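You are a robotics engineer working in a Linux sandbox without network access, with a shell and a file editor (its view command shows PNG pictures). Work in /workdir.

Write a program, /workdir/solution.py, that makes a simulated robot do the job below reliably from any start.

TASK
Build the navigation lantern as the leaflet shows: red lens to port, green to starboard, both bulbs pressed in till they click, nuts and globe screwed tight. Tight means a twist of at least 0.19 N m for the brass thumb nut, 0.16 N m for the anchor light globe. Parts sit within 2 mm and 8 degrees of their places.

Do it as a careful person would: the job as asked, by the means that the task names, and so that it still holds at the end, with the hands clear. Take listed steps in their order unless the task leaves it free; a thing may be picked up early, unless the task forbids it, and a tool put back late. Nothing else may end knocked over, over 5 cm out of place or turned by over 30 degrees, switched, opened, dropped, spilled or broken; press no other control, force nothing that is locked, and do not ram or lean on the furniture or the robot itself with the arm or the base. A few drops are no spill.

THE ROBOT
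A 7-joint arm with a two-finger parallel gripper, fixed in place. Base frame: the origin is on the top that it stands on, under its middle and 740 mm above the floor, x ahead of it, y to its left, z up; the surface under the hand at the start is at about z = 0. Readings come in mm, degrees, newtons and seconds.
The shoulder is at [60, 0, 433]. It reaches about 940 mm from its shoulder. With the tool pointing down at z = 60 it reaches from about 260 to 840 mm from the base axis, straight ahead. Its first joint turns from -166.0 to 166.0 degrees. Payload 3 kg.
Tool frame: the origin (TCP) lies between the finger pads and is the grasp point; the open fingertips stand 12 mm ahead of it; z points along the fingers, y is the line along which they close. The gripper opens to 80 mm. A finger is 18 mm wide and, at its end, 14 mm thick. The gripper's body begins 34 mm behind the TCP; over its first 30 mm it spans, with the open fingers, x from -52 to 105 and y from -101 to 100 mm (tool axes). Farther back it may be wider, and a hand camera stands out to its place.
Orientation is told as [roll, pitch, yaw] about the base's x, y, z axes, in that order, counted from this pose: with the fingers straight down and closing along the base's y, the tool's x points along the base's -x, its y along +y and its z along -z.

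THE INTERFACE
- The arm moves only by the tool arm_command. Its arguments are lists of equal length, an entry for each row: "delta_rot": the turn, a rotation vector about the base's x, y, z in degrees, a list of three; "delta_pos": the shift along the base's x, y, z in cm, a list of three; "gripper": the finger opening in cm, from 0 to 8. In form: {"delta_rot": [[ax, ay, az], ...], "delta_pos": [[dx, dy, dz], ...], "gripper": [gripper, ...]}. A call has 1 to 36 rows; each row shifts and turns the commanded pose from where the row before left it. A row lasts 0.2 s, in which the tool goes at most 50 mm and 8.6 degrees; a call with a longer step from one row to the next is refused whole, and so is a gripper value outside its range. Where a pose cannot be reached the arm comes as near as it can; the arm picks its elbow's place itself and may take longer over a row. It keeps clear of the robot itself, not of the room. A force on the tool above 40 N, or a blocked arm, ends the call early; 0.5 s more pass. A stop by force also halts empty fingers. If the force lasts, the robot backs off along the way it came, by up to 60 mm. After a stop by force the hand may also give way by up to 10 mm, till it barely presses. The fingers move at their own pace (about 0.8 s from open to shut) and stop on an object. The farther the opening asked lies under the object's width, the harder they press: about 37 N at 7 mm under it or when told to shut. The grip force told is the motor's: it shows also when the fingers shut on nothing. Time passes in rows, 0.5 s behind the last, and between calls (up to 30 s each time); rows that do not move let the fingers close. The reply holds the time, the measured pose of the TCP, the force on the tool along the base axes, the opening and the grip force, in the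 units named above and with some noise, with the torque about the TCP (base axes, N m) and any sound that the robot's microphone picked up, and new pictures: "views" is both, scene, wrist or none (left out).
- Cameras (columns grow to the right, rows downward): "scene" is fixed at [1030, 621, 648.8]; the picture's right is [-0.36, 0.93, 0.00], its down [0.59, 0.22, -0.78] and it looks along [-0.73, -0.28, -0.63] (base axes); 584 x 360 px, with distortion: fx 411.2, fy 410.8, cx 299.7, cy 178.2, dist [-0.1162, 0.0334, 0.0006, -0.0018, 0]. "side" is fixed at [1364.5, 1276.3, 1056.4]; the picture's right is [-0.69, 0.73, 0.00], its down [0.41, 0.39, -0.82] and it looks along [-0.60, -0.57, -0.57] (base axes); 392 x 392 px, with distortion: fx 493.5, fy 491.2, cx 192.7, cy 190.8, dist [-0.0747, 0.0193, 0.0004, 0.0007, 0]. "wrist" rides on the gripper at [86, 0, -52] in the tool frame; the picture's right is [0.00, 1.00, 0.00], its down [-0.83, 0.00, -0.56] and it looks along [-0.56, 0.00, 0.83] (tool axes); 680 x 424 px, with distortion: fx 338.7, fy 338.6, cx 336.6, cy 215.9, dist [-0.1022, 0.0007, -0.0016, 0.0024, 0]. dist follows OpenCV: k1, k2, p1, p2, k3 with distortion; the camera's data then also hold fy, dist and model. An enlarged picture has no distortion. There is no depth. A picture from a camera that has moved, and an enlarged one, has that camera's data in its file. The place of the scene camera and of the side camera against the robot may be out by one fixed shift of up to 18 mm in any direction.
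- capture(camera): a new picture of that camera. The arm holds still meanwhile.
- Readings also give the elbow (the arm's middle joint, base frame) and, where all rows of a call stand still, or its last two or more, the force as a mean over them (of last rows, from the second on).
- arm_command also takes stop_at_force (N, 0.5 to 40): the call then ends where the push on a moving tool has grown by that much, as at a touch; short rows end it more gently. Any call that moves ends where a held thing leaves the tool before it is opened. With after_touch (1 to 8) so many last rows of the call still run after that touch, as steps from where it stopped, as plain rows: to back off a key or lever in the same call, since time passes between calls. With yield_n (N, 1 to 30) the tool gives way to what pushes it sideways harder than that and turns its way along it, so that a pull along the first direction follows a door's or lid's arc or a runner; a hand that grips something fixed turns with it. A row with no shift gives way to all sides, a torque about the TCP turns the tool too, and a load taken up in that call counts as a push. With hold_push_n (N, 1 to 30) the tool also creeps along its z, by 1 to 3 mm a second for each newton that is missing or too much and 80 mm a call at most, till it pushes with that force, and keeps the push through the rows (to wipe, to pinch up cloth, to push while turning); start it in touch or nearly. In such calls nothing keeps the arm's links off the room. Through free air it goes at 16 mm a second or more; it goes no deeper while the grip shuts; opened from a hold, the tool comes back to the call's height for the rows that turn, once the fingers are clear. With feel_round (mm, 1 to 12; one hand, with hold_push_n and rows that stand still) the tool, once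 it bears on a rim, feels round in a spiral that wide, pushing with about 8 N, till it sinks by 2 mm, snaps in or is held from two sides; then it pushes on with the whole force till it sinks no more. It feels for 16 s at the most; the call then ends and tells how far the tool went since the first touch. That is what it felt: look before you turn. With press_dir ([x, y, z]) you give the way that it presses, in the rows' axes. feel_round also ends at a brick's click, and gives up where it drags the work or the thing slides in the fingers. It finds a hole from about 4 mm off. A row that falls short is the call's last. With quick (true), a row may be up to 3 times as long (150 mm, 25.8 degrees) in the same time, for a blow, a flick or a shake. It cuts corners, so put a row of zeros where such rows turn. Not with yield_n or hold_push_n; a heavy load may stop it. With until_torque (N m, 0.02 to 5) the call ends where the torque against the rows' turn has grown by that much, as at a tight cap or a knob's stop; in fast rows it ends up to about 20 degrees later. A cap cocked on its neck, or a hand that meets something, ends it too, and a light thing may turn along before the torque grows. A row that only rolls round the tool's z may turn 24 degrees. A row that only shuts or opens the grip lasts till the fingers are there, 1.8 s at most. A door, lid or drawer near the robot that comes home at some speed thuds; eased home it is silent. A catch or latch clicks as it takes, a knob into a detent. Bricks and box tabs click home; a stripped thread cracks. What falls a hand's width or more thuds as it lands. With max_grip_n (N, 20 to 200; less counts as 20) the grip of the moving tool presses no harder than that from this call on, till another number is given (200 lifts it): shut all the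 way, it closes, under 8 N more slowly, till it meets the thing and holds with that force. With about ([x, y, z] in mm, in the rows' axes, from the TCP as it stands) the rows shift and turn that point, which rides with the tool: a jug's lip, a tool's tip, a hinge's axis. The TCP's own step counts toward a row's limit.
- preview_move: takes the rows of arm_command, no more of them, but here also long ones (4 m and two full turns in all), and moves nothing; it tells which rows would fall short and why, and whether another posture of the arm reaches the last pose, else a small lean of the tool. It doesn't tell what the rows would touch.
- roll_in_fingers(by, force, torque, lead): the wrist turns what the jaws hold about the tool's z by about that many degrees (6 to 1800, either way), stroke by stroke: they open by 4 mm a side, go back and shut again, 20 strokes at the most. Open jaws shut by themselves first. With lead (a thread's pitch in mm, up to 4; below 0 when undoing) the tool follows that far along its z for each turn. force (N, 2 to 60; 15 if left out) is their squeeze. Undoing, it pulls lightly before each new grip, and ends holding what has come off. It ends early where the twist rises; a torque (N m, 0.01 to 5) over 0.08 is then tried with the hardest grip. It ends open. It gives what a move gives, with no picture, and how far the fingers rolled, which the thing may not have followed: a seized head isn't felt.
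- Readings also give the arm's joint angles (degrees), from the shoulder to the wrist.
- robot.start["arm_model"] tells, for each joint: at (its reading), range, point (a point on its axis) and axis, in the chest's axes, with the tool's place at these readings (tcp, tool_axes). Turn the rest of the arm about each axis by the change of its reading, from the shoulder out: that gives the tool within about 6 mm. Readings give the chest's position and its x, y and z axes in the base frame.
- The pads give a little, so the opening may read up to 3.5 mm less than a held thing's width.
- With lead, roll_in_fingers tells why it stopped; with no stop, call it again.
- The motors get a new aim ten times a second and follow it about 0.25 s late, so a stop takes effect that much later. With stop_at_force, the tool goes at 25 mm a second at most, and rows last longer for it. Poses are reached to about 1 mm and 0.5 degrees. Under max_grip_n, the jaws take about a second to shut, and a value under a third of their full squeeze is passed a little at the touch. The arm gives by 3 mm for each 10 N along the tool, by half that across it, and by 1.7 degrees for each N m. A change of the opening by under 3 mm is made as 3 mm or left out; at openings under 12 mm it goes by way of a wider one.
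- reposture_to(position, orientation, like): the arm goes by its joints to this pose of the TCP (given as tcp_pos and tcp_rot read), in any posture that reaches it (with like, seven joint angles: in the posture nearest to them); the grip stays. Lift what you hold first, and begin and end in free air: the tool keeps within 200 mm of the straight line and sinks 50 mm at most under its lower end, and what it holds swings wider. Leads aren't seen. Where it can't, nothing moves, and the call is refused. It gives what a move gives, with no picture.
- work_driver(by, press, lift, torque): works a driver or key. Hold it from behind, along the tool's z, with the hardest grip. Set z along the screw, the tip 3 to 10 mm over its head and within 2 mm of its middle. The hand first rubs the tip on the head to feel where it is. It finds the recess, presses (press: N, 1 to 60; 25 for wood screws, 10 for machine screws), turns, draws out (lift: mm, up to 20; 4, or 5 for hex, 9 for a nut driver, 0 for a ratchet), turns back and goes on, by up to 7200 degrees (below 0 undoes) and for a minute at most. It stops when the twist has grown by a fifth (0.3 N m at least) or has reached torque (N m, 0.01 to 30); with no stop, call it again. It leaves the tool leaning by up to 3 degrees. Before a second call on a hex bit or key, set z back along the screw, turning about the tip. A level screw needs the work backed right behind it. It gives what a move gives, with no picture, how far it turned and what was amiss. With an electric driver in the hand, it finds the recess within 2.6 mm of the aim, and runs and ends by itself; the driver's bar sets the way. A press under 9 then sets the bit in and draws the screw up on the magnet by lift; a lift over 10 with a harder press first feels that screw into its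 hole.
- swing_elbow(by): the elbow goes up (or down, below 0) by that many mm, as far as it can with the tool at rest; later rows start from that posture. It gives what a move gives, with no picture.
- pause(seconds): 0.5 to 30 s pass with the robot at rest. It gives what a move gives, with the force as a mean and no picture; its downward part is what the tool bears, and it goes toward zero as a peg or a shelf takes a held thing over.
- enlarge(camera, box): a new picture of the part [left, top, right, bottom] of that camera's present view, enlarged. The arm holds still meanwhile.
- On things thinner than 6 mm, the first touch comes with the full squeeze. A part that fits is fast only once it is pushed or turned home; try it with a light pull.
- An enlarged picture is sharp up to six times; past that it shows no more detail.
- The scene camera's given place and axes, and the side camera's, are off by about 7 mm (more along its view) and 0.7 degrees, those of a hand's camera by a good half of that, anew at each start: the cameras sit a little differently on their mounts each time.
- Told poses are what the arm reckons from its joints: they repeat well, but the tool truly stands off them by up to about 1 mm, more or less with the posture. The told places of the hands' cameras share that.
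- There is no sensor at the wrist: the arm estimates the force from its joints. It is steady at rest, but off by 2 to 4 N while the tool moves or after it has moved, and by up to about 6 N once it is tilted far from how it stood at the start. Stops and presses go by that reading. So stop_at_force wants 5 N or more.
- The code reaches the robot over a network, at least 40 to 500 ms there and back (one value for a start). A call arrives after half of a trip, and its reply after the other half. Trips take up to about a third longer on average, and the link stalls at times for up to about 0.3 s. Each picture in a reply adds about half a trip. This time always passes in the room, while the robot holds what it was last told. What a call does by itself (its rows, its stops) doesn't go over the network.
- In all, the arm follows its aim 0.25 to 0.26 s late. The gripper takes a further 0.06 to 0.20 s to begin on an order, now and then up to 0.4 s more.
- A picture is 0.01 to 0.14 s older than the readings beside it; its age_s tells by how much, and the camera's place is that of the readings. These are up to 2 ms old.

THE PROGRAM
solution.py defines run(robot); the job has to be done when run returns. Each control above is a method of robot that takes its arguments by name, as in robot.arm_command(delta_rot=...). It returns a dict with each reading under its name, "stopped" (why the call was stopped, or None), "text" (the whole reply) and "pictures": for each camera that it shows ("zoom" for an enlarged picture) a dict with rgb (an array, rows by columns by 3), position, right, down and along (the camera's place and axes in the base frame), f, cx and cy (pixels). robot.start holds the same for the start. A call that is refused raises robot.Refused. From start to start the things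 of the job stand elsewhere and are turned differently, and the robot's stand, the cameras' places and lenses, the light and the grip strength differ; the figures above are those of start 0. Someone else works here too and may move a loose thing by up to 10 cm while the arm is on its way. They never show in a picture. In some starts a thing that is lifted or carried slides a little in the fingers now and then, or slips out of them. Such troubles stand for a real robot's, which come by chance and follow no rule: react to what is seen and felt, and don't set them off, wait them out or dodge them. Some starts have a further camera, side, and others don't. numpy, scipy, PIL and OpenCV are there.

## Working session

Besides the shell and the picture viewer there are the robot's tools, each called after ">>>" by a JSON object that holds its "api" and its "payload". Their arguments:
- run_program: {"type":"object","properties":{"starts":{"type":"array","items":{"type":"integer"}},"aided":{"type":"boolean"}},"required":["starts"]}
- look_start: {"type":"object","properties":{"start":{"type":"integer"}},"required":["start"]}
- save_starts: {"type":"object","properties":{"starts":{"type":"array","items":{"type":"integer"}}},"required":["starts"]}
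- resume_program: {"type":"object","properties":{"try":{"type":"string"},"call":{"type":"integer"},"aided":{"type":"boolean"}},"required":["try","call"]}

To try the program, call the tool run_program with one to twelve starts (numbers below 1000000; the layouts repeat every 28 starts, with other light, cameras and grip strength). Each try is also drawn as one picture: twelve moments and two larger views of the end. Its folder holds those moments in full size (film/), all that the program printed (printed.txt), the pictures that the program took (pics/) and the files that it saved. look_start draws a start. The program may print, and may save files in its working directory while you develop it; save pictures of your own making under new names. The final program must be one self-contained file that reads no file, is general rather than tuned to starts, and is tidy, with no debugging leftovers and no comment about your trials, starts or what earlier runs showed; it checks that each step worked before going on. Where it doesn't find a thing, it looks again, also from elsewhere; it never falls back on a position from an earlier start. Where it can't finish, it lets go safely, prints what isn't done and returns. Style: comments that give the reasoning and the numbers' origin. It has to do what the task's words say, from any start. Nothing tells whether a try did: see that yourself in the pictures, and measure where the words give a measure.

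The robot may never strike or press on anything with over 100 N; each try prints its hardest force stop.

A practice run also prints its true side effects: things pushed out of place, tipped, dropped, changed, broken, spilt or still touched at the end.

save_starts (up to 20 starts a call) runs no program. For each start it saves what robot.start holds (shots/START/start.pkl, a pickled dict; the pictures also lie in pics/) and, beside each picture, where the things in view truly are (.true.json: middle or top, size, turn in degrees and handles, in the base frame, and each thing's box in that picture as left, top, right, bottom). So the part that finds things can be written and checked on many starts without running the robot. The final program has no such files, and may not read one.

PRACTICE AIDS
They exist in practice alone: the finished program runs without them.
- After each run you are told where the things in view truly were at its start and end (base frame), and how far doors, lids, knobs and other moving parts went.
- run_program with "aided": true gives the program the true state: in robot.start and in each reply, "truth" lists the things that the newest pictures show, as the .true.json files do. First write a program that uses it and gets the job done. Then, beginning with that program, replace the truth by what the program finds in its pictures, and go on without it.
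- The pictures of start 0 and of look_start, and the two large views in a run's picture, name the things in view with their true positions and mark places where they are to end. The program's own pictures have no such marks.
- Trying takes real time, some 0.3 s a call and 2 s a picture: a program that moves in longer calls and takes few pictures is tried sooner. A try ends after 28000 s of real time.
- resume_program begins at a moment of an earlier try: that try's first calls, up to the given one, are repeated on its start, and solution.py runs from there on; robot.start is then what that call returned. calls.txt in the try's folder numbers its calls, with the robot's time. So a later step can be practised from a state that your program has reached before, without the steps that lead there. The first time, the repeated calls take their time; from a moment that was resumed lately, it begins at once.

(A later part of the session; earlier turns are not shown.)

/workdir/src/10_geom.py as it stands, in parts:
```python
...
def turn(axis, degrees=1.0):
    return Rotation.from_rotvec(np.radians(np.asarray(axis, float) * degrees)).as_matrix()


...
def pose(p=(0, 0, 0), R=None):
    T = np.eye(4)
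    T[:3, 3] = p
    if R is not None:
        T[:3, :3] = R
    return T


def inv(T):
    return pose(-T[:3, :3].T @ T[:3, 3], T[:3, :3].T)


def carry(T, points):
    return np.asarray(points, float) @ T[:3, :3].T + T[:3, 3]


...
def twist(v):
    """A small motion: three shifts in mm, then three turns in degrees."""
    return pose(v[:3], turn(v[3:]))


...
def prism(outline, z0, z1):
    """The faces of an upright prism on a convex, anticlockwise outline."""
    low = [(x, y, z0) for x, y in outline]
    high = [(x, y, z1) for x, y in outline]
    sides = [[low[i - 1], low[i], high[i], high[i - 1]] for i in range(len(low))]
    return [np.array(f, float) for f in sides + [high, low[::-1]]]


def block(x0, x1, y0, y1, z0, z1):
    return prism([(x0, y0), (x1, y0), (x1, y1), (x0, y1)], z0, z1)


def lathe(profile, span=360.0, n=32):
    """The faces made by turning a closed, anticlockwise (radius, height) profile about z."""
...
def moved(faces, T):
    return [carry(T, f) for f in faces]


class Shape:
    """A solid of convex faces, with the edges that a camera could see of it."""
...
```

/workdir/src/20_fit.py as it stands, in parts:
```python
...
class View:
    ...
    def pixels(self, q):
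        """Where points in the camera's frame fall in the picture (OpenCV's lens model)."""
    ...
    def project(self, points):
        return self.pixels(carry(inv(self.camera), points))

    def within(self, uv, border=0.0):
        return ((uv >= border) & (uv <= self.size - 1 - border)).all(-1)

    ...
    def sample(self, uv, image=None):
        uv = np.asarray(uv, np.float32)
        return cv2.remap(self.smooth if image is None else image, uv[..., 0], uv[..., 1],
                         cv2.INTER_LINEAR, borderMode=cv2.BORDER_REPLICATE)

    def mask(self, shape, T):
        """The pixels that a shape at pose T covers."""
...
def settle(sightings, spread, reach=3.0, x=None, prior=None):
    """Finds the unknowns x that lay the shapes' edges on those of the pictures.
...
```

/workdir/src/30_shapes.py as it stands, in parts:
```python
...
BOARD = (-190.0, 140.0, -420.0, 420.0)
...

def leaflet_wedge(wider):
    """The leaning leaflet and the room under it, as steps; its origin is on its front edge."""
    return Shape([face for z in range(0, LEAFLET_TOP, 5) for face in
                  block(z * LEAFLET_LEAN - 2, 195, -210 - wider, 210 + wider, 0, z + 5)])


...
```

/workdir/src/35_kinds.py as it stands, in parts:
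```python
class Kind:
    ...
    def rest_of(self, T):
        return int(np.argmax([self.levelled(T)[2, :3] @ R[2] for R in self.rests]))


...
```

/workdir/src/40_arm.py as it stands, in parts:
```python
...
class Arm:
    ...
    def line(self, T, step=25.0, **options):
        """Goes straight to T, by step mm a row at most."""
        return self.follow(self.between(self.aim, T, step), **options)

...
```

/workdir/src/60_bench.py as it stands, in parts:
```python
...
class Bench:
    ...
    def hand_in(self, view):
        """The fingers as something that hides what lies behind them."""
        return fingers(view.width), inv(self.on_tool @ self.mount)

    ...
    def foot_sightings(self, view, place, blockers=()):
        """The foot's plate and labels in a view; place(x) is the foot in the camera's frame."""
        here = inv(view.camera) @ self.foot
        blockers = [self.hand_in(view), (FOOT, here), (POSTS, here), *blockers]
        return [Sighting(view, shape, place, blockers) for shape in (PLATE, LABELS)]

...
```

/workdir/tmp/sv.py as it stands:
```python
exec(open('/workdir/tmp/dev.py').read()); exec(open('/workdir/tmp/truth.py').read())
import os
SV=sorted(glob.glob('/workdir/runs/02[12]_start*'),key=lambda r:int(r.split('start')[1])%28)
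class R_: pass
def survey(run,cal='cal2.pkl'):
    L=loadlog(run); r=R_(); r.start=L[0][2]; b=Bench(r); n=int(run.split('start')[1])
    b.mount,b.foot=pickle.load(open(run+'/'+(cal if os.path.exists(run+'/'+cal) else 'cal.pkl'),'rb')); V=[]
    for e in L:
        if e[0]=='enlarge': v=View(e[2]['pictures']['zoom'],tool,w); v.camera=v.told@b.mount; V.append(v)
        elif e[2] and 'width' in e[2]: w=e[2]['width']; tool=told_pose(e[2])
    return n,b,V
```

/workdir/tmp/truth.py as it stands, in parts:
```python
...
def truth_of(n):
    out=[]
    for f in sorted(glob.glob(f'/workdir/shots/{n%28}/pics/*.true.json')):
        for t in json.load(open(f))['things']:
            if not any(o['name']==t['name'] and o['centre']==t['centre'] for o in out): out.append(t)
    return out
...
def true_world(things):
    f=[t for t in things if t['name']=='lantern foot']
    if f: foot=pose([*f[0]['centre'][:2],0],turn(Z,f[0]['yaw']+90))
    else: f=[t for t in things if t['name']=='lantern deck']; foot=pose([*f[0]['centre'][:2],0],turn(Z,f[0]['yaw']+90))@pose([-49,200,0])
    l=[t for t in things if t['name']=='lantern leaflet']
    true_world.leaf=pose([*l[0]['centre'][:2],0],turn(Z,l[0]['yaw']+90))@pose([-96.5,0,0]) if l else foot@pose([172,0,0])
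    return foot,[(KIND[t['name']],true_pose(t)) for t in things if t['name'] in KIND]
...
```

View /workdir/tmp/m.png

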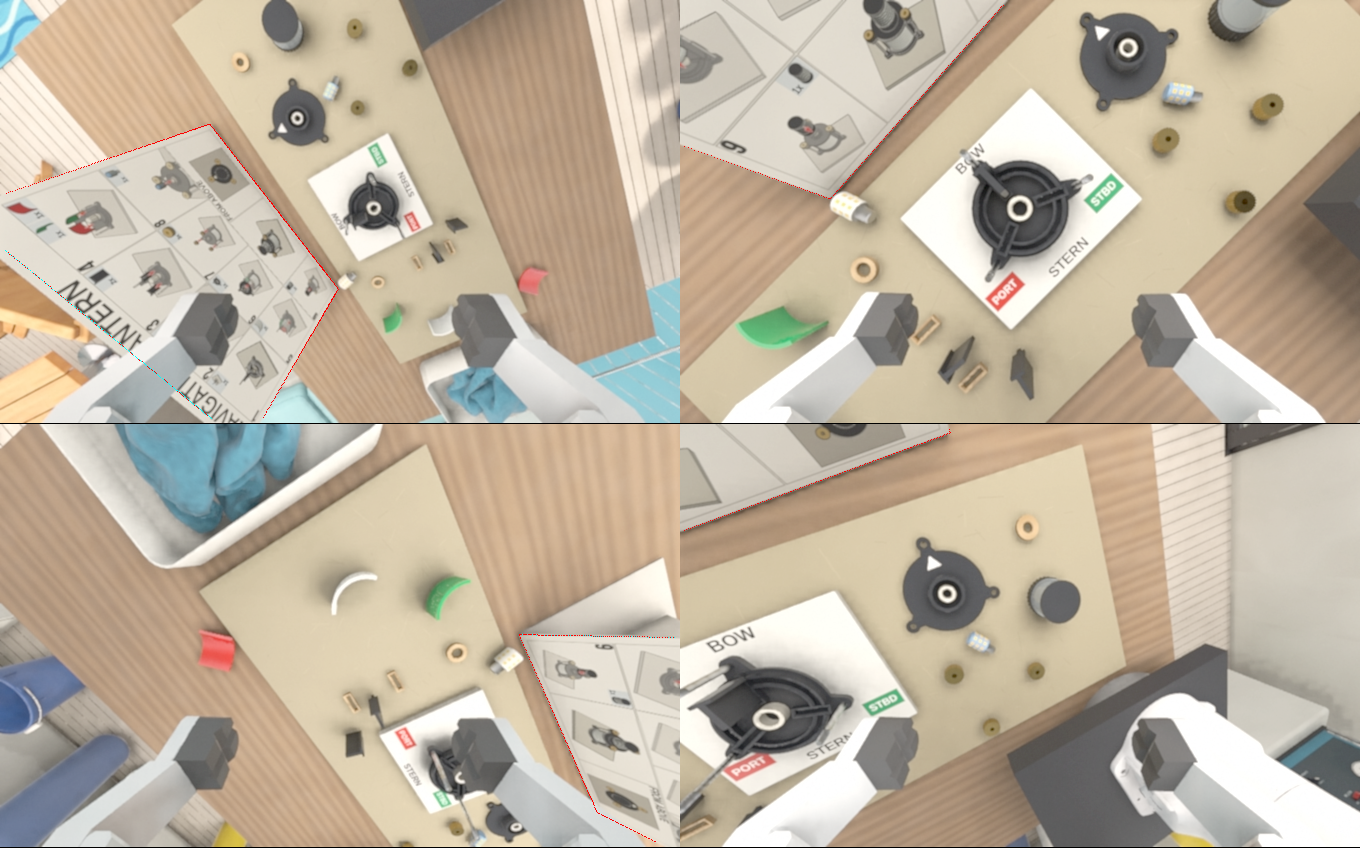

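```bash
cd /workdir && cat > tmp/cal3.py <<'E'
exec(open('/workdir/tmp/sv.py').read())
for run in [SV[6],SV[5],SV[0]]:
    n,b,V=survey(run); print(n)
    for v in V:
        S=b.foot_sightings(v,lambda x: inv(v.camera)@b.foot@twist(x)); x=settle(S,[5,5,5,.5,.5,2],8)
        print('  ',x,[round(float(s.support),2) for s in S],[s.seen for s in S],v.tool[:3,3])
E
python tmp/cal3.py; grep -v enlarge runs/022_start41/trace.txt | cut -c1-200
```

```text
41
   [ 0.5  -0.58  0.77  0.04  0.05 -0.13] [1.0, 1.0] [520, 520] [478.3 -17.8 420.2]
   [ 0.15  0.1  -0.51  0.27  0.02 -0.13] [1.0, 1.0] [515, 520] [514.2  91.6 195.7]
   [-0.31  0.27 -0.24  0.47  0.21  0.21] [1.0, 1.0] [481, 520] [465.7  52.3 157.7]
   [ 0.34 -0.78 -0.45  0.65 -0.48  0.28] [0.99, 1.0] [498, 520] [491.5  90.1 157.1]
   [-0.41 -1.46 -0.51 -0.33  0.51  0.14] [1.0, 0.96] [509, 429] [536.   36.5 157.3]
   [ 0.76 -1.11  2.71 -2.07  0.22  0.25] [0.96, 0.95] [313, 497] [699.2 297.2 263.9]
   [-0.3  -2.31 -1.53 -0.5   0.28 -0.16] [1.0, 1.0] [307, 148] [ 375.6 -113.4  252. ]
9
   [ 0.88 -0.59  1.17 -0.28 -0.15 -0.03] [1.0, 1.0] [520, 520] [337.8 281.6 419.6]
   [ 0.08 -0.14 -0.32  0.27 -0.38  0.03] [1.0, 1.0] [515, 520] [428.5 248.2 198.8]
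   [-0.17 -0.09 -0.04 -0.11 -0.25 -0.05] [1.0, 1.0] [508, 406] [368.2 259.2 160. ]
   [-0.22 -0.52 -0.32  0.3   0.1  -0.08] [1.0, 0.94] [508, 400] [410.7 243.5 159.5]
   [-0.17  0.42 -0.06 -0.19 -0.26  0.09] [0.99, 0.82] [506, 500] [436.6 280.2 160.1]
   [-0.08  1.64  1.02  0.38  0.14 -0.02] [0.99, 1.0] [443, 520] [696.6 353.7 265.8]
   [-1.   -1.44  2.38  0.13  0.17 -0.08] [0.99, 0.99] [481, 520] [ 57.9 387.2 253.3]
28
   [ 0.04 -0.06  0.35 -0.15 -0.2  -0.01] [1.0, 1.0] [514, 520] [348.2 286.2 419.4]
   [-0.06  0.02 -0.35  0.17 -0.38  0.03] [1.0, 1.0] [514, 520] [412.1 242.6 194. ]
   [ 0.19 -0.18  0.22  0.05 -0.13 -0.13] [1.0, 1.0] [506, 475] [357.5 270.1 156.2]
   [-0.22 -0.13 -0.09  0.02  0.11 -0.03] [0.96, 0.94] [509, 459] [392.1 244.8 155.5]
   [-0.02  0.21  0.2   0.03 -0.2   0.  ] [1.0, 0.91] [515, 468] [425.5 270.5 155.6]
   [ 0.03  0.86  0.34  0.19  0.25 -0.02] [1.0, 1.0] [483, 520] [701.7 345.3 263.3]
   [ 0.26 -0.18 -0.11 -0.12  0.08 -0.13] [1.0, 1.0] [398, 373] [ 97.9 419.  249.3]
1 reposture_to {position: [477.9,-18.0,420.1],orientation: [-0.0,15.0,30.0]} -> t4 p[478.3,-17.8,420.2] r[-0.3,14.8,30.1] F[3.2,1.2,-1.2] M[-0.26,0.34,0.01] w80.0 g0.0  
3 reposture_to {position: [514.3,91.8,196.4],orientation: [0.0,34.0,75.0]} -> t8 p[514.2,91.6,195.7] r[0.1,34.3,75.1] F[2.3,0.1,1.0] M[0.11,0.33,0.0] w80.0 g0.0  
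5 reposture_to {position: [465.2,52.4,157.2],orientation: [0.0,0.0,0.0]} -> t10 p[465.7,52.3,157.7] r[0.3,-0.1,0.0] F[1.5,0.4,-1.4] M[-0.01,0.14,0.04] w80.0 g0.0  
7 reposture_to {position: [491.6,89.5,157.2],orientation: [0.0,0.0,-75.0]} -> t13 p[491.5,90.1,157.1] r[0.0,-0.3,-75.0] F[3.2,-0.1,-0.3] M[-0.06,0.23,0.13] w80.0 g0.0  
9 reposture_to {position: [535.6,36.3,157.2],orientation: [0.0,0.0,150.0]} -> t19 p[536.0,36.5,157.3] r[-0.2,-0.1,149.7] F[-0.3,-0.7,0.1] M[-0.01,0.0,0.02] w80.0 g0.1  
11 reposture_to {position: [699.3,296.9,263.8],orientation: [0.0,15.0,-165.0]} -> t22 p[699.2,297.2,263.9] r[0.1,15.0,-165.0] F[-0.4,-1.8,0.5] M[0.17,-0.04,0.11] w80.0 g0.1  
13 reposture_to {position: [375.8,-113.3,252.4],orientation: [20.0,15.0,120.0]} -> t25 p[375.6,-113.4,252.0] r[20.0,15.0,120.1] F[2.1,-1.4,1.0] M[0.12,0.18,-0.1] w80.0 g0.1  
```

```bash
cd /workdir && python - <<'E'
s=open('/workdir/src/30_shapes.py').read()
s=s[:s.index('def leaflet_wedge')]+'''# The leaflet leans back at 60 degrees. Its origin is under its lower edge.
LEAFLET_TOP, LEAFLET_LEAN = 265, 0.575
LEAFLET = Shape(moved(prism([(0.7, 3), (0.8, 3), (151.4, LEAFLET_TOP), (151.3, LEAFLET_TOP)],
                            -210.5, 210.5), pose(R=turn(X, 90))))


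def leaflet_room(wider):
    """The leaflet and the room under it, as steps."""
    return Shape([face for z in range(0, LEAFLET_TOP, 5) for face in
                  block(z * LEAFLET_LEAN - 2, 195, -211 - wider, 211 + wider, 0, z + 5)])
'''
open('/workdir/src/30_shapes.py','w').write(s)
E
cat > tmp/col2.py <<'E'
exec(open('/workdir/tmp/sv.py').read())
import collections
D=collections.defaultdict(list)
BS=Shape(block(*BOARD,8.9,9))
for run in SV:
    n,b,V=survey(run); F,parts=true_world(truth_of(n))
    for v in V[5:]+V[1:2]:
        hand=v.mask(*(lambda s,T:(s,v.camera@T))(*b.hand_in(v)))>0
        g=np.stack(np.meshgrid(np.arange(-180,131,10),np.arange(-410,411,10),[9]),-1).reshape(-1,3); g=g[(abs(g[:,0])>100)|(abs(g[:,1])>115)]
        uv=v.project(carry(b.foot,g)); uv=uv[v.within(uv)&(carry(inv(v.camera)@b.foot,g)[:,2]>20)]
        c=np.log(v.smooth+4); ref=np.median(v.sample(uv[None],c)[0],0); D['ref'].append(np.exp(ref)[None]); c=c-ref
        f=np.dstack([c[...,0]-c[...,1],c[...,2]-c[...,1],c[...,1]])
        D['board'].append(v.sample(uv[None],f)[0])
        g=np.stack(np.meshgrid(np.arange(-330,-200,10),np.arange(-100,400,10),[0]),-1).reshape(-1,3); uv=v.project(carry(b.foot,g)); uv=uv[v.within(uv)]
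        if len(uv): D['table'].append(v.sample(uv[None],f)[0])
        for k,T in parts:
            if k.rest_of(T): continue
            m=(cv2.erode(v.mask(k.shape,T),np.ones((4,4)))>0)&~hand; D[k.name].append(f[m][::3])
        for x,y in ((100,180),(75,-320)):
            m=(cv2.erode(v.mask(Shape(lathe([(14,16),(14,17),(8,17),(8,16)])),b.foot@pose([x,y,0])),np.ones((2,2)))>0)&~hand; D['wood'].append(f[m])
print(np.vstack(D.pop('ref')).round()[::3].tolist())
im=np.zeros((900,1400,3),np.uint8); cols={'board':(90,160,160),'table':(40,90,160),'screen':(120,120,120),'red lens':(0,0,255),'green lens':(0,255,0),'stern lens':(255,255,255),'deck':(255,0,255),'nut':(0,255,255),'globe':(255,128,0),'wood':(128,180,255),'small bulb':(255,0,0)}
for k,l in D.items():
    f=np.vstack(l); print(k,np.percentile(f,[5,25,50,75,95],axis=0).T.round(2).tolist())
    f=f[np.random.permutation(len(f))[:3000]]
    for a,bb,l_ in f:
        cv2.circle(im,(int(300+a*300),int(450-bb*400)),0,cols[k],-1); cv2.circle(im,(int(1200+l_*220),int(450-bb*400)),0,cols[k],-1)
cv2.line(im,(300,0),(300,900),(60,60,60)); cv2.line(im,(1200,0),(1200,900),(60,60,60)); cv2.line(im,(0,450),(1400,450),(60,60,60))
cv2.imwrite('/workdir/tmp/m.png',im)
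E
python tmp/col2.py
```

```text
[[185.0, 159.0, 120.0], [197.0, 177.0, 140.0], [182.0, 168.0, 132.0], [180.0, 168.0, 136.0], [202.0, 188.0, 155.0], [153.0, 144.0, 116.0], [159.0, 153.0, 124.0], [176.0, 165.0, 133.0], [163.0, 156.0, 129.0], [189.0, 174.0, 141.0], [206.0, 185.0, 146.0], [177.0, 163.0, 128.0], [163.0, 153.0, 126.0], [193.0, 181.0, 142.0]]
board [[-0.12, -0.0, 0.0, 0.01, 0.03], [-0.03, -0.01, -0.0, 0.01, 0.25], [-1.1, -0.11, 0.0, 0.05, 0.15]]
table [[-0.1, 0.15, 0.16, 0.17, 0.18], [-0.07, -0.05, -0.04, -0.02, 0.24], [-1.07, -0.44, -0.35, -0.28, -0.02]]
screen [[-0.09, -0.06, -0.03, -0.01, 0.03], [0.0, 0.08, 0.13, 0.18, 0.25], [-1.74, -1.43, -1.26, -1.08, -0.61]]
red lens [[0.61, 0.96, 1.16, 1.28, 1.48], [-0.09, -0.05, -0.03, 0.01, 0.17], [-1.59, -1.39, -1.27, -1.03, -0.45]]
stern lens [[-0.1, -0.09, -0.09, -0.08, -0.05], [0.16, 0.19, 0.2, 0.21, 0.23], [-0.25, 0.02, 0.2, 0.32, 0.44]]
green lens [[-1.22, -1.08, -0.92, -0.74, -0.44], [-0.46, -0.43, -0.4, -0.34, -0.18], [-0.66, -0.37, -0.23, -0.09, 0.1]]
deck [[-0.14, -0.12, -0.11, -0.09, -0.04], [0.14, 0.25, 0.29, 0.3, 0.32], [-1.78, -1.32, -1.19, -1.12, -0.01]]
nut [[0.05, 0.08, 0.1, 0.14, 0.21], [-0.67, -0.48, -0.41, -0.36, -0.26], [-1.48, -0.78, -0.68, -0.51, -0.36]]
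globe [[-0.13, -0.12, -0.11, -0.1, -0.02], [0.08, 0.2, 0.22, 0.29, 0.31], [-1.52, -1.11, -1.05, -0.29, -0.08]]
wood [[-0.06, 0.0, 0.01, 0.1, 0.14], [-0.14, -0.09, -0.01, -0.0, 0.19], [-1.06, -0.16, 0.0, 0.05, 0.17]]
small bulb [[-0.35, -0.34, -0.32, -0.23, -0.03], [0.07, 0.35, 0.39, 0.43, 0.43], [-0.31, 0.1, 0.29, 0.31, 0.34]]
```

```bash
cd /workdir && cat > tmp/rect.py <<'E'
exec(open('/workdir/tmp/sv.py').read())
ys=np.arange(700,-640,-1.); xs=np.arange(330,-480,-1.); G=np.stack(np.meshgrid(xs,ys,indexing='ij'),-1)
A=[]
for run in SV:
    n,b,V=survey(run); out=np.full(G.shape[:2]+(3,),np.nan,np.float32)
    for v in (V[0],V[5],V[6]):
        q=carry(inv(v.camera)@b.foot,np.dstack([G,np.full(G.shape[:2],15.)])); uv=v.pixels(q)
        hand=v.mask(*(lambda s,T:(s,v.camera@T))(*b.hand_in(v))).astype(np.float32)
        ok=v.within(uv)&(q[...,2]>20)&(v.sample(uv,hand)<.1)
        if v is V[5]: ok&=G[...,1]>0
        if v is V[6]: ok&=G[...,1]<0
        out[ok]=v.sample(uv)[ok]
    A.append(out)
import warnings; warnings.simplefilter('ignore')
M=np.nan_to_num(np.nanmedian(A,0))[...,::-1].astype(np.uint8).copy()
for y in range(-600,701,100): cv2.putText(M,str(y),(700-y-12,12),0,.4,(255,0,255)); cv2.line(M,(700-y,15),(700-y,25),(255,0,255))
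for x in range(-400,301,100): cv2.putText(M,str(x),(2,330-x+4),0,.4,(255,0,255)); cv2.line(M,(40,330-x),(50,330-x),(255,0,255))
S=[cv2.resize(np.nan_to_num(A[i])[...,::-1].astype(np.uint8),(335,202)) for i in (0,1,2,4,6,8,11,13)]
cv2.imwrite('/workdir/tmp/m.png',np.vstack([M,np.hstack(S[:4]),np.hstack(S[4:])]))
E
python tmp/rect.py
```

```text
(no output)
```

View /workdir/tmp/m.png

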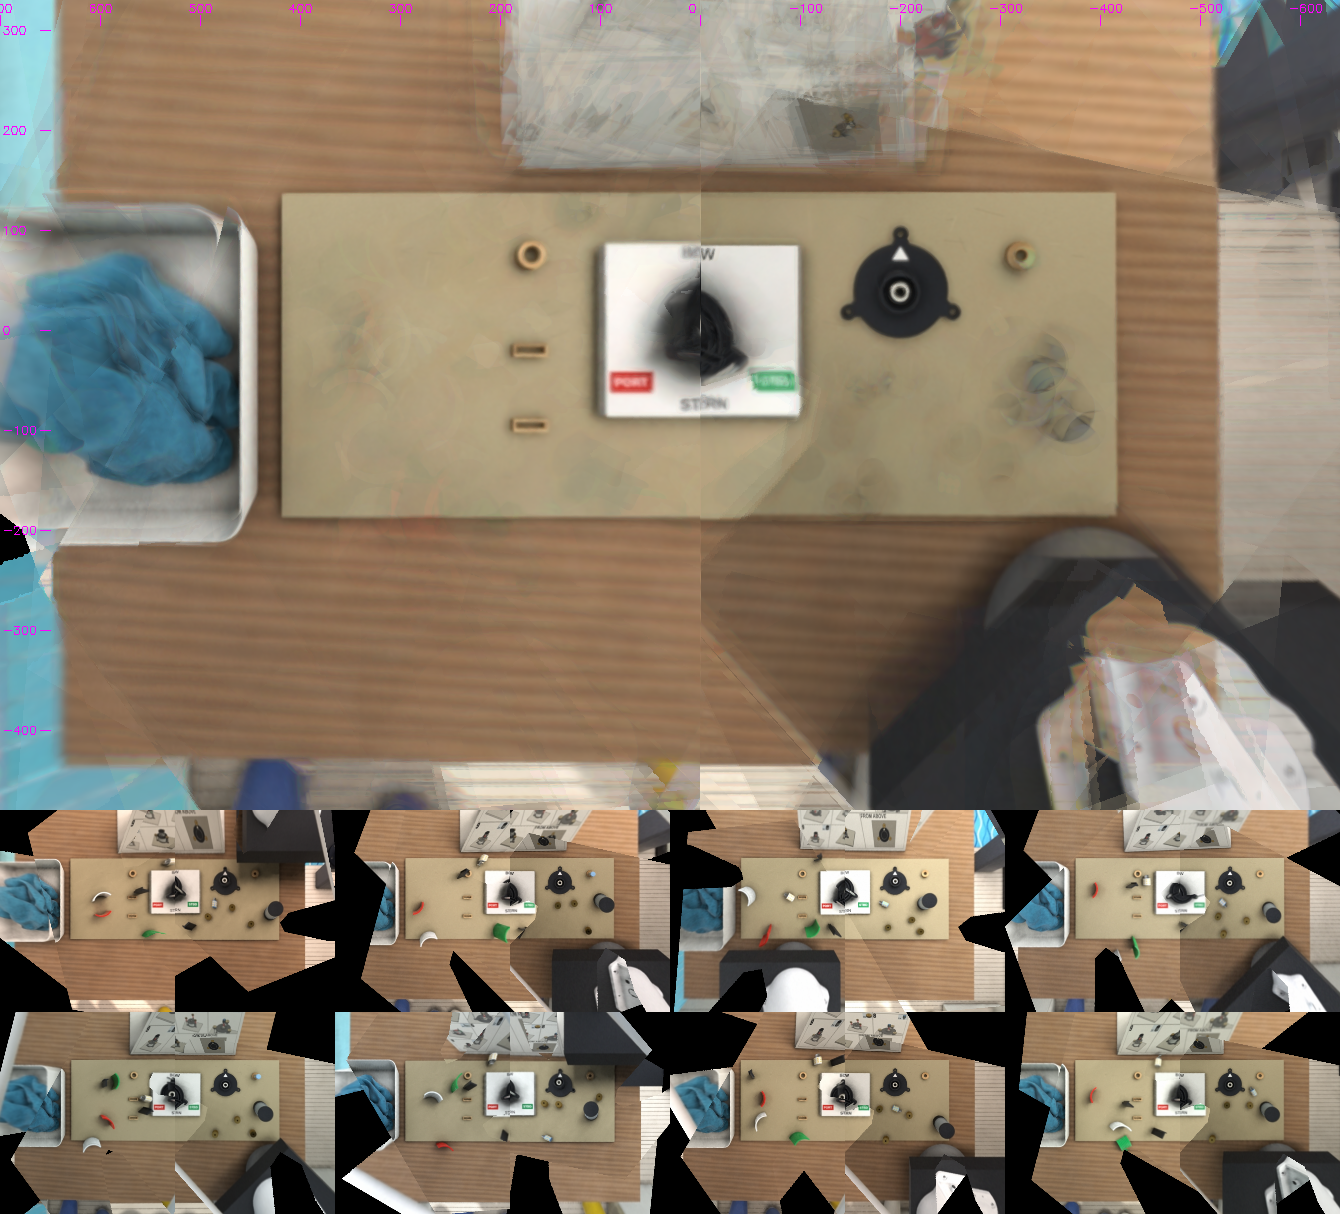

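```bash
cd /workdir && ls -la . src tmp | head -120 && wc -l src/*.py
```

```text
.:
total 100
drwxr-xr-x  8 agent agent  4096 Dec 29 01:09 .
drwxr-xr-x 22 root  root   4096 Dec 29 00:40 ..
-rw-r--r--  1 agent agent   439 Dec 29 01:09 build.py
drwxr-xr-x  2 agent agent  4096 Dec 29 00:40 pics
drwxr-xr-x 35 agent agent  4096 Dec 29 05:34 runs
drwxr-xr-x 29 agent agent  4096 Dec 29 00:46 shots
-rw-r--r--  1 agent agent 53533 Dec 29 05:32 solution.py
drwxr-xr-x  2 agent agent  4096 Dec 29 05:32 src
drwxr-xr-x  3 agent agent  4096 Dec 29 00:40 start0
drwxr-xr-x  2 agent agent  4096 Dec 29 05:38 tmp

src:
total 80
drwxr-xr-x 2 agent agent  4096 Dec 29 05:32 .
drwxr-xr-x 8 agent agent  4096 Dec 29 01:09 ..
-rw-r--r-- 1 agent agent  4716 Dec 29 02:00 10_geom.py
-rw-r--r-- 1 agent agent  9346 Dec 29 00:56 20_fit.py
-rw-r--r-- 1 agent agent  3470 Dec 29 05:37 30_shapes.py
-rw-r--r-- 1 agent agent  4281 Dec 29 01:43 35_kinds.py
-rw-r--r-- 1 agent agent  2113 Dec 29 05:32 38_see.py
-rw-r--r-- 1 agent agent  7276 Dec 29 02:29 40_arm.py
-rw-r--r-- 1 agent agent 13348 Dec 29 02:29 50_plan.py
-rw-r--r-- 1 agent agent  5358 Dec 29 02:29 60_bench.py
-rw-r--r-- 1 agent agent  2359 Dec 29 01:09 dev_log.py

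tmp:
total 14508
drwxr-xr-x 2 agent agent    4096 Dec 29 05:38 .
drwxr-xr-x 8 agent agent    4096 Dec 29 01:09 ..
-rw-r--r-- 1 agent agent     898 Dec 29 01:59 a.py
-rw-r--r-- 1 agent agent   32723 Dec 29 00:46 all.txt
-rw-r--r-- 1 agent agent    1708 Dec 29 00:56 cal005.pkl
-rw-r--r-- 1 agent agent     495 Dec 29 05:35 cal1.py
-rw-r--r-- 1 agent agent     315 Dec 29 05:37 cal3.py
-rw-r--r-- 1 agent agent     876 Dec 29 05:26 col1.py
-rw-r--r-- 1 agent agent    2141 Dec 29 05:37 col2.py
-rw-r--r-- 1 agent agent    1005 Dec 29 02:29 dbg1.py
-rw-r--r-- 1 agent agent     746 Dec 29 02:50 dbg2.py
-rw-r--r-- 1 agent agent    1852 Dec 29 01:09 dev.py
-rw-r--r-- 1 agent agent     470 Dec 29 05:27 ff.py
-rw-r--r-- 1 agent agent    1230 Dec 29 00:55 foot1.py
-rw-r--r-- 1 agent agent    1190 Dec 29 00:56 foot2.py
-rw-r--r-- 1 agent agent    3235 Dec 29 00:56 foot3.py
-rw-r--r-- 1 agent agent    2395 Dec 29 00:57 geo.py
-rw-r--r-- 1 agent agent    1506 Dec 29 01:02 hand1.py
-rw-r--r-- 1 agent agent     836 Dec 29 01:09 ik1.py
-rw-r--r-- 1 agent agent     535 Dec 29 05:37 leaf1.py
-rw-r--r-- 1 agent agent     560 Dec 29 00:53 logm.py
-rw-r--r-- 1 agent agent 1783886 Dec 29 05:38 m.png
-rw-r--r-- 1 agent agent 1071702 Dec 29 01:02 m2.png
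-rw-r--r-- 1 agent agent     537 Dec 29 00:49 mont.py
-rw-r--r-- 1 agent agent    1966 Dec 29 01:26 o1.txt
-rw-r--r-- 1 agent agent    1699 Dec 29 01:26 o2.txt
-rw-r--r-- 1 agent agent    2039 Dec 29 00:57 parts1.py
-rw-r--r-- 1 agent agent    1456 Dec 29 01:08 parts2.py
-rw-r--r-- 1 agent agent    1207 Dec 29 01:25 plan1.py
-rw-r--r-- 1 agent agent     897 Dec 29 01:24 plan2.py
-rw-r--r-- 1 agent agent    1191 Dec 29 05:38 rect.py
-rw-r--r-- 1 agent agent     858 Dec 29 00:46 sheet.py
-rw-r--r-- 1 agent agent 3420970 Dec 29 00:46 sheet0.png
-rw-r--r-- 1 agent agent 3575286 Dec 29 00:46 sheet18.png
-rw-r--r-- 1 agent agent 3412013 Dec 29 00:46 sheet9.png
-rw-r--r-- 1 agent agent  110585 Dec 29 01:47 st_bulb.pkl
-rw-r--r-- 1 agent agent  110585 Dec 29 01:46 st_bulbhover.pkl
-rw-r--r-- 1 agent agent  110585 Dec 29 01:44 st_cal.pkl
-rw-r--r-- 1 agent agent  110619 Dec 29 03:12 st_deck.pkl
-rw-r--r-- 1 agent agent  110619 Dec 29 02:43 st_deckhover.pkl
-rw-r--r-- 1 agent agent  110619 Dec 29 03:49 st_globehover.pkl
-rw-r--r-- 1 agent agent  110619 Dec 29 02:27 st_lens.pkl
-rw-r--r-- 1 agent agent  110619 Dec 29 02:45 st_nuthover.pkl
-rw-r--r-- 1 agent agent    1020 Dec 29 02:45 st_nutm.pkl
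-rw-r--r-- 1 agent agent  110619 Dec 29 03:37 st_nuts.pkl
-rw-r--r-- 1 agent agent     866 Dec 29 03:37 st_nuttools.pkl
-rw-r--r-- 1 agent agent  110619 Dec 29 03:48 st_small.pkl
-rw-r--r-- 1 agent agent  110619 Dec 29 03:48 st_smallhover.pkl
-rw-r--r-- 1 agent agent  110619 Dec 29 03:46 st_tight.pkl
-rw-r--r-- 1 agent agent     646 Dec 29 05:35 sv.py
-rw-r--r-- 1 agent agent    1217 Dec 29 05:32 sv1.py
-rw-r--r-- 1 agent agent    7413 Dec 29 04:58 t1.py
-rw-r--r-- 1 agent agent     876 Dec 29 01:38 t1a.py
-rw-r--r-- 1 agent agent    1293 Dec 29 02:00 t1b.py
-rw-r--r-- 1 agent agent     715 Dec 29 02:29 t1c.py
-rw-r--r-- 1 agent agent     363 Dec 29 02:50 t1d.py
-rw-r--r-- 1 agent agent    2405 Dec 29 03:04 t1e.py
-rw-r--r-- 1 agent agent    1432 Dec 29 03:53 t1f.py
-rw-r--r-- 1 agent agent     725 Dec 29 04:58 t1g.py
-rw-r--r-- 1 agent agent     905 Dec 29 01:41 t2.py
-rw-r--r-- 1 agent agent     987 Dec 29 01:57 t3.py
-rw-r--r-- 1 agent agent    2440 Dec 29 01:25 truth.py
  140 src/10_geom.py
  188 src/20_fit.py
   71 src/30_shapes.py
   82 src/35_kinds.py
   41 src/38_see.py
  152 src/40_arm.py
  280 src/50_plan.py
  101 src/60_bench.py
   31 src/dev_log.py
 1086 total
```

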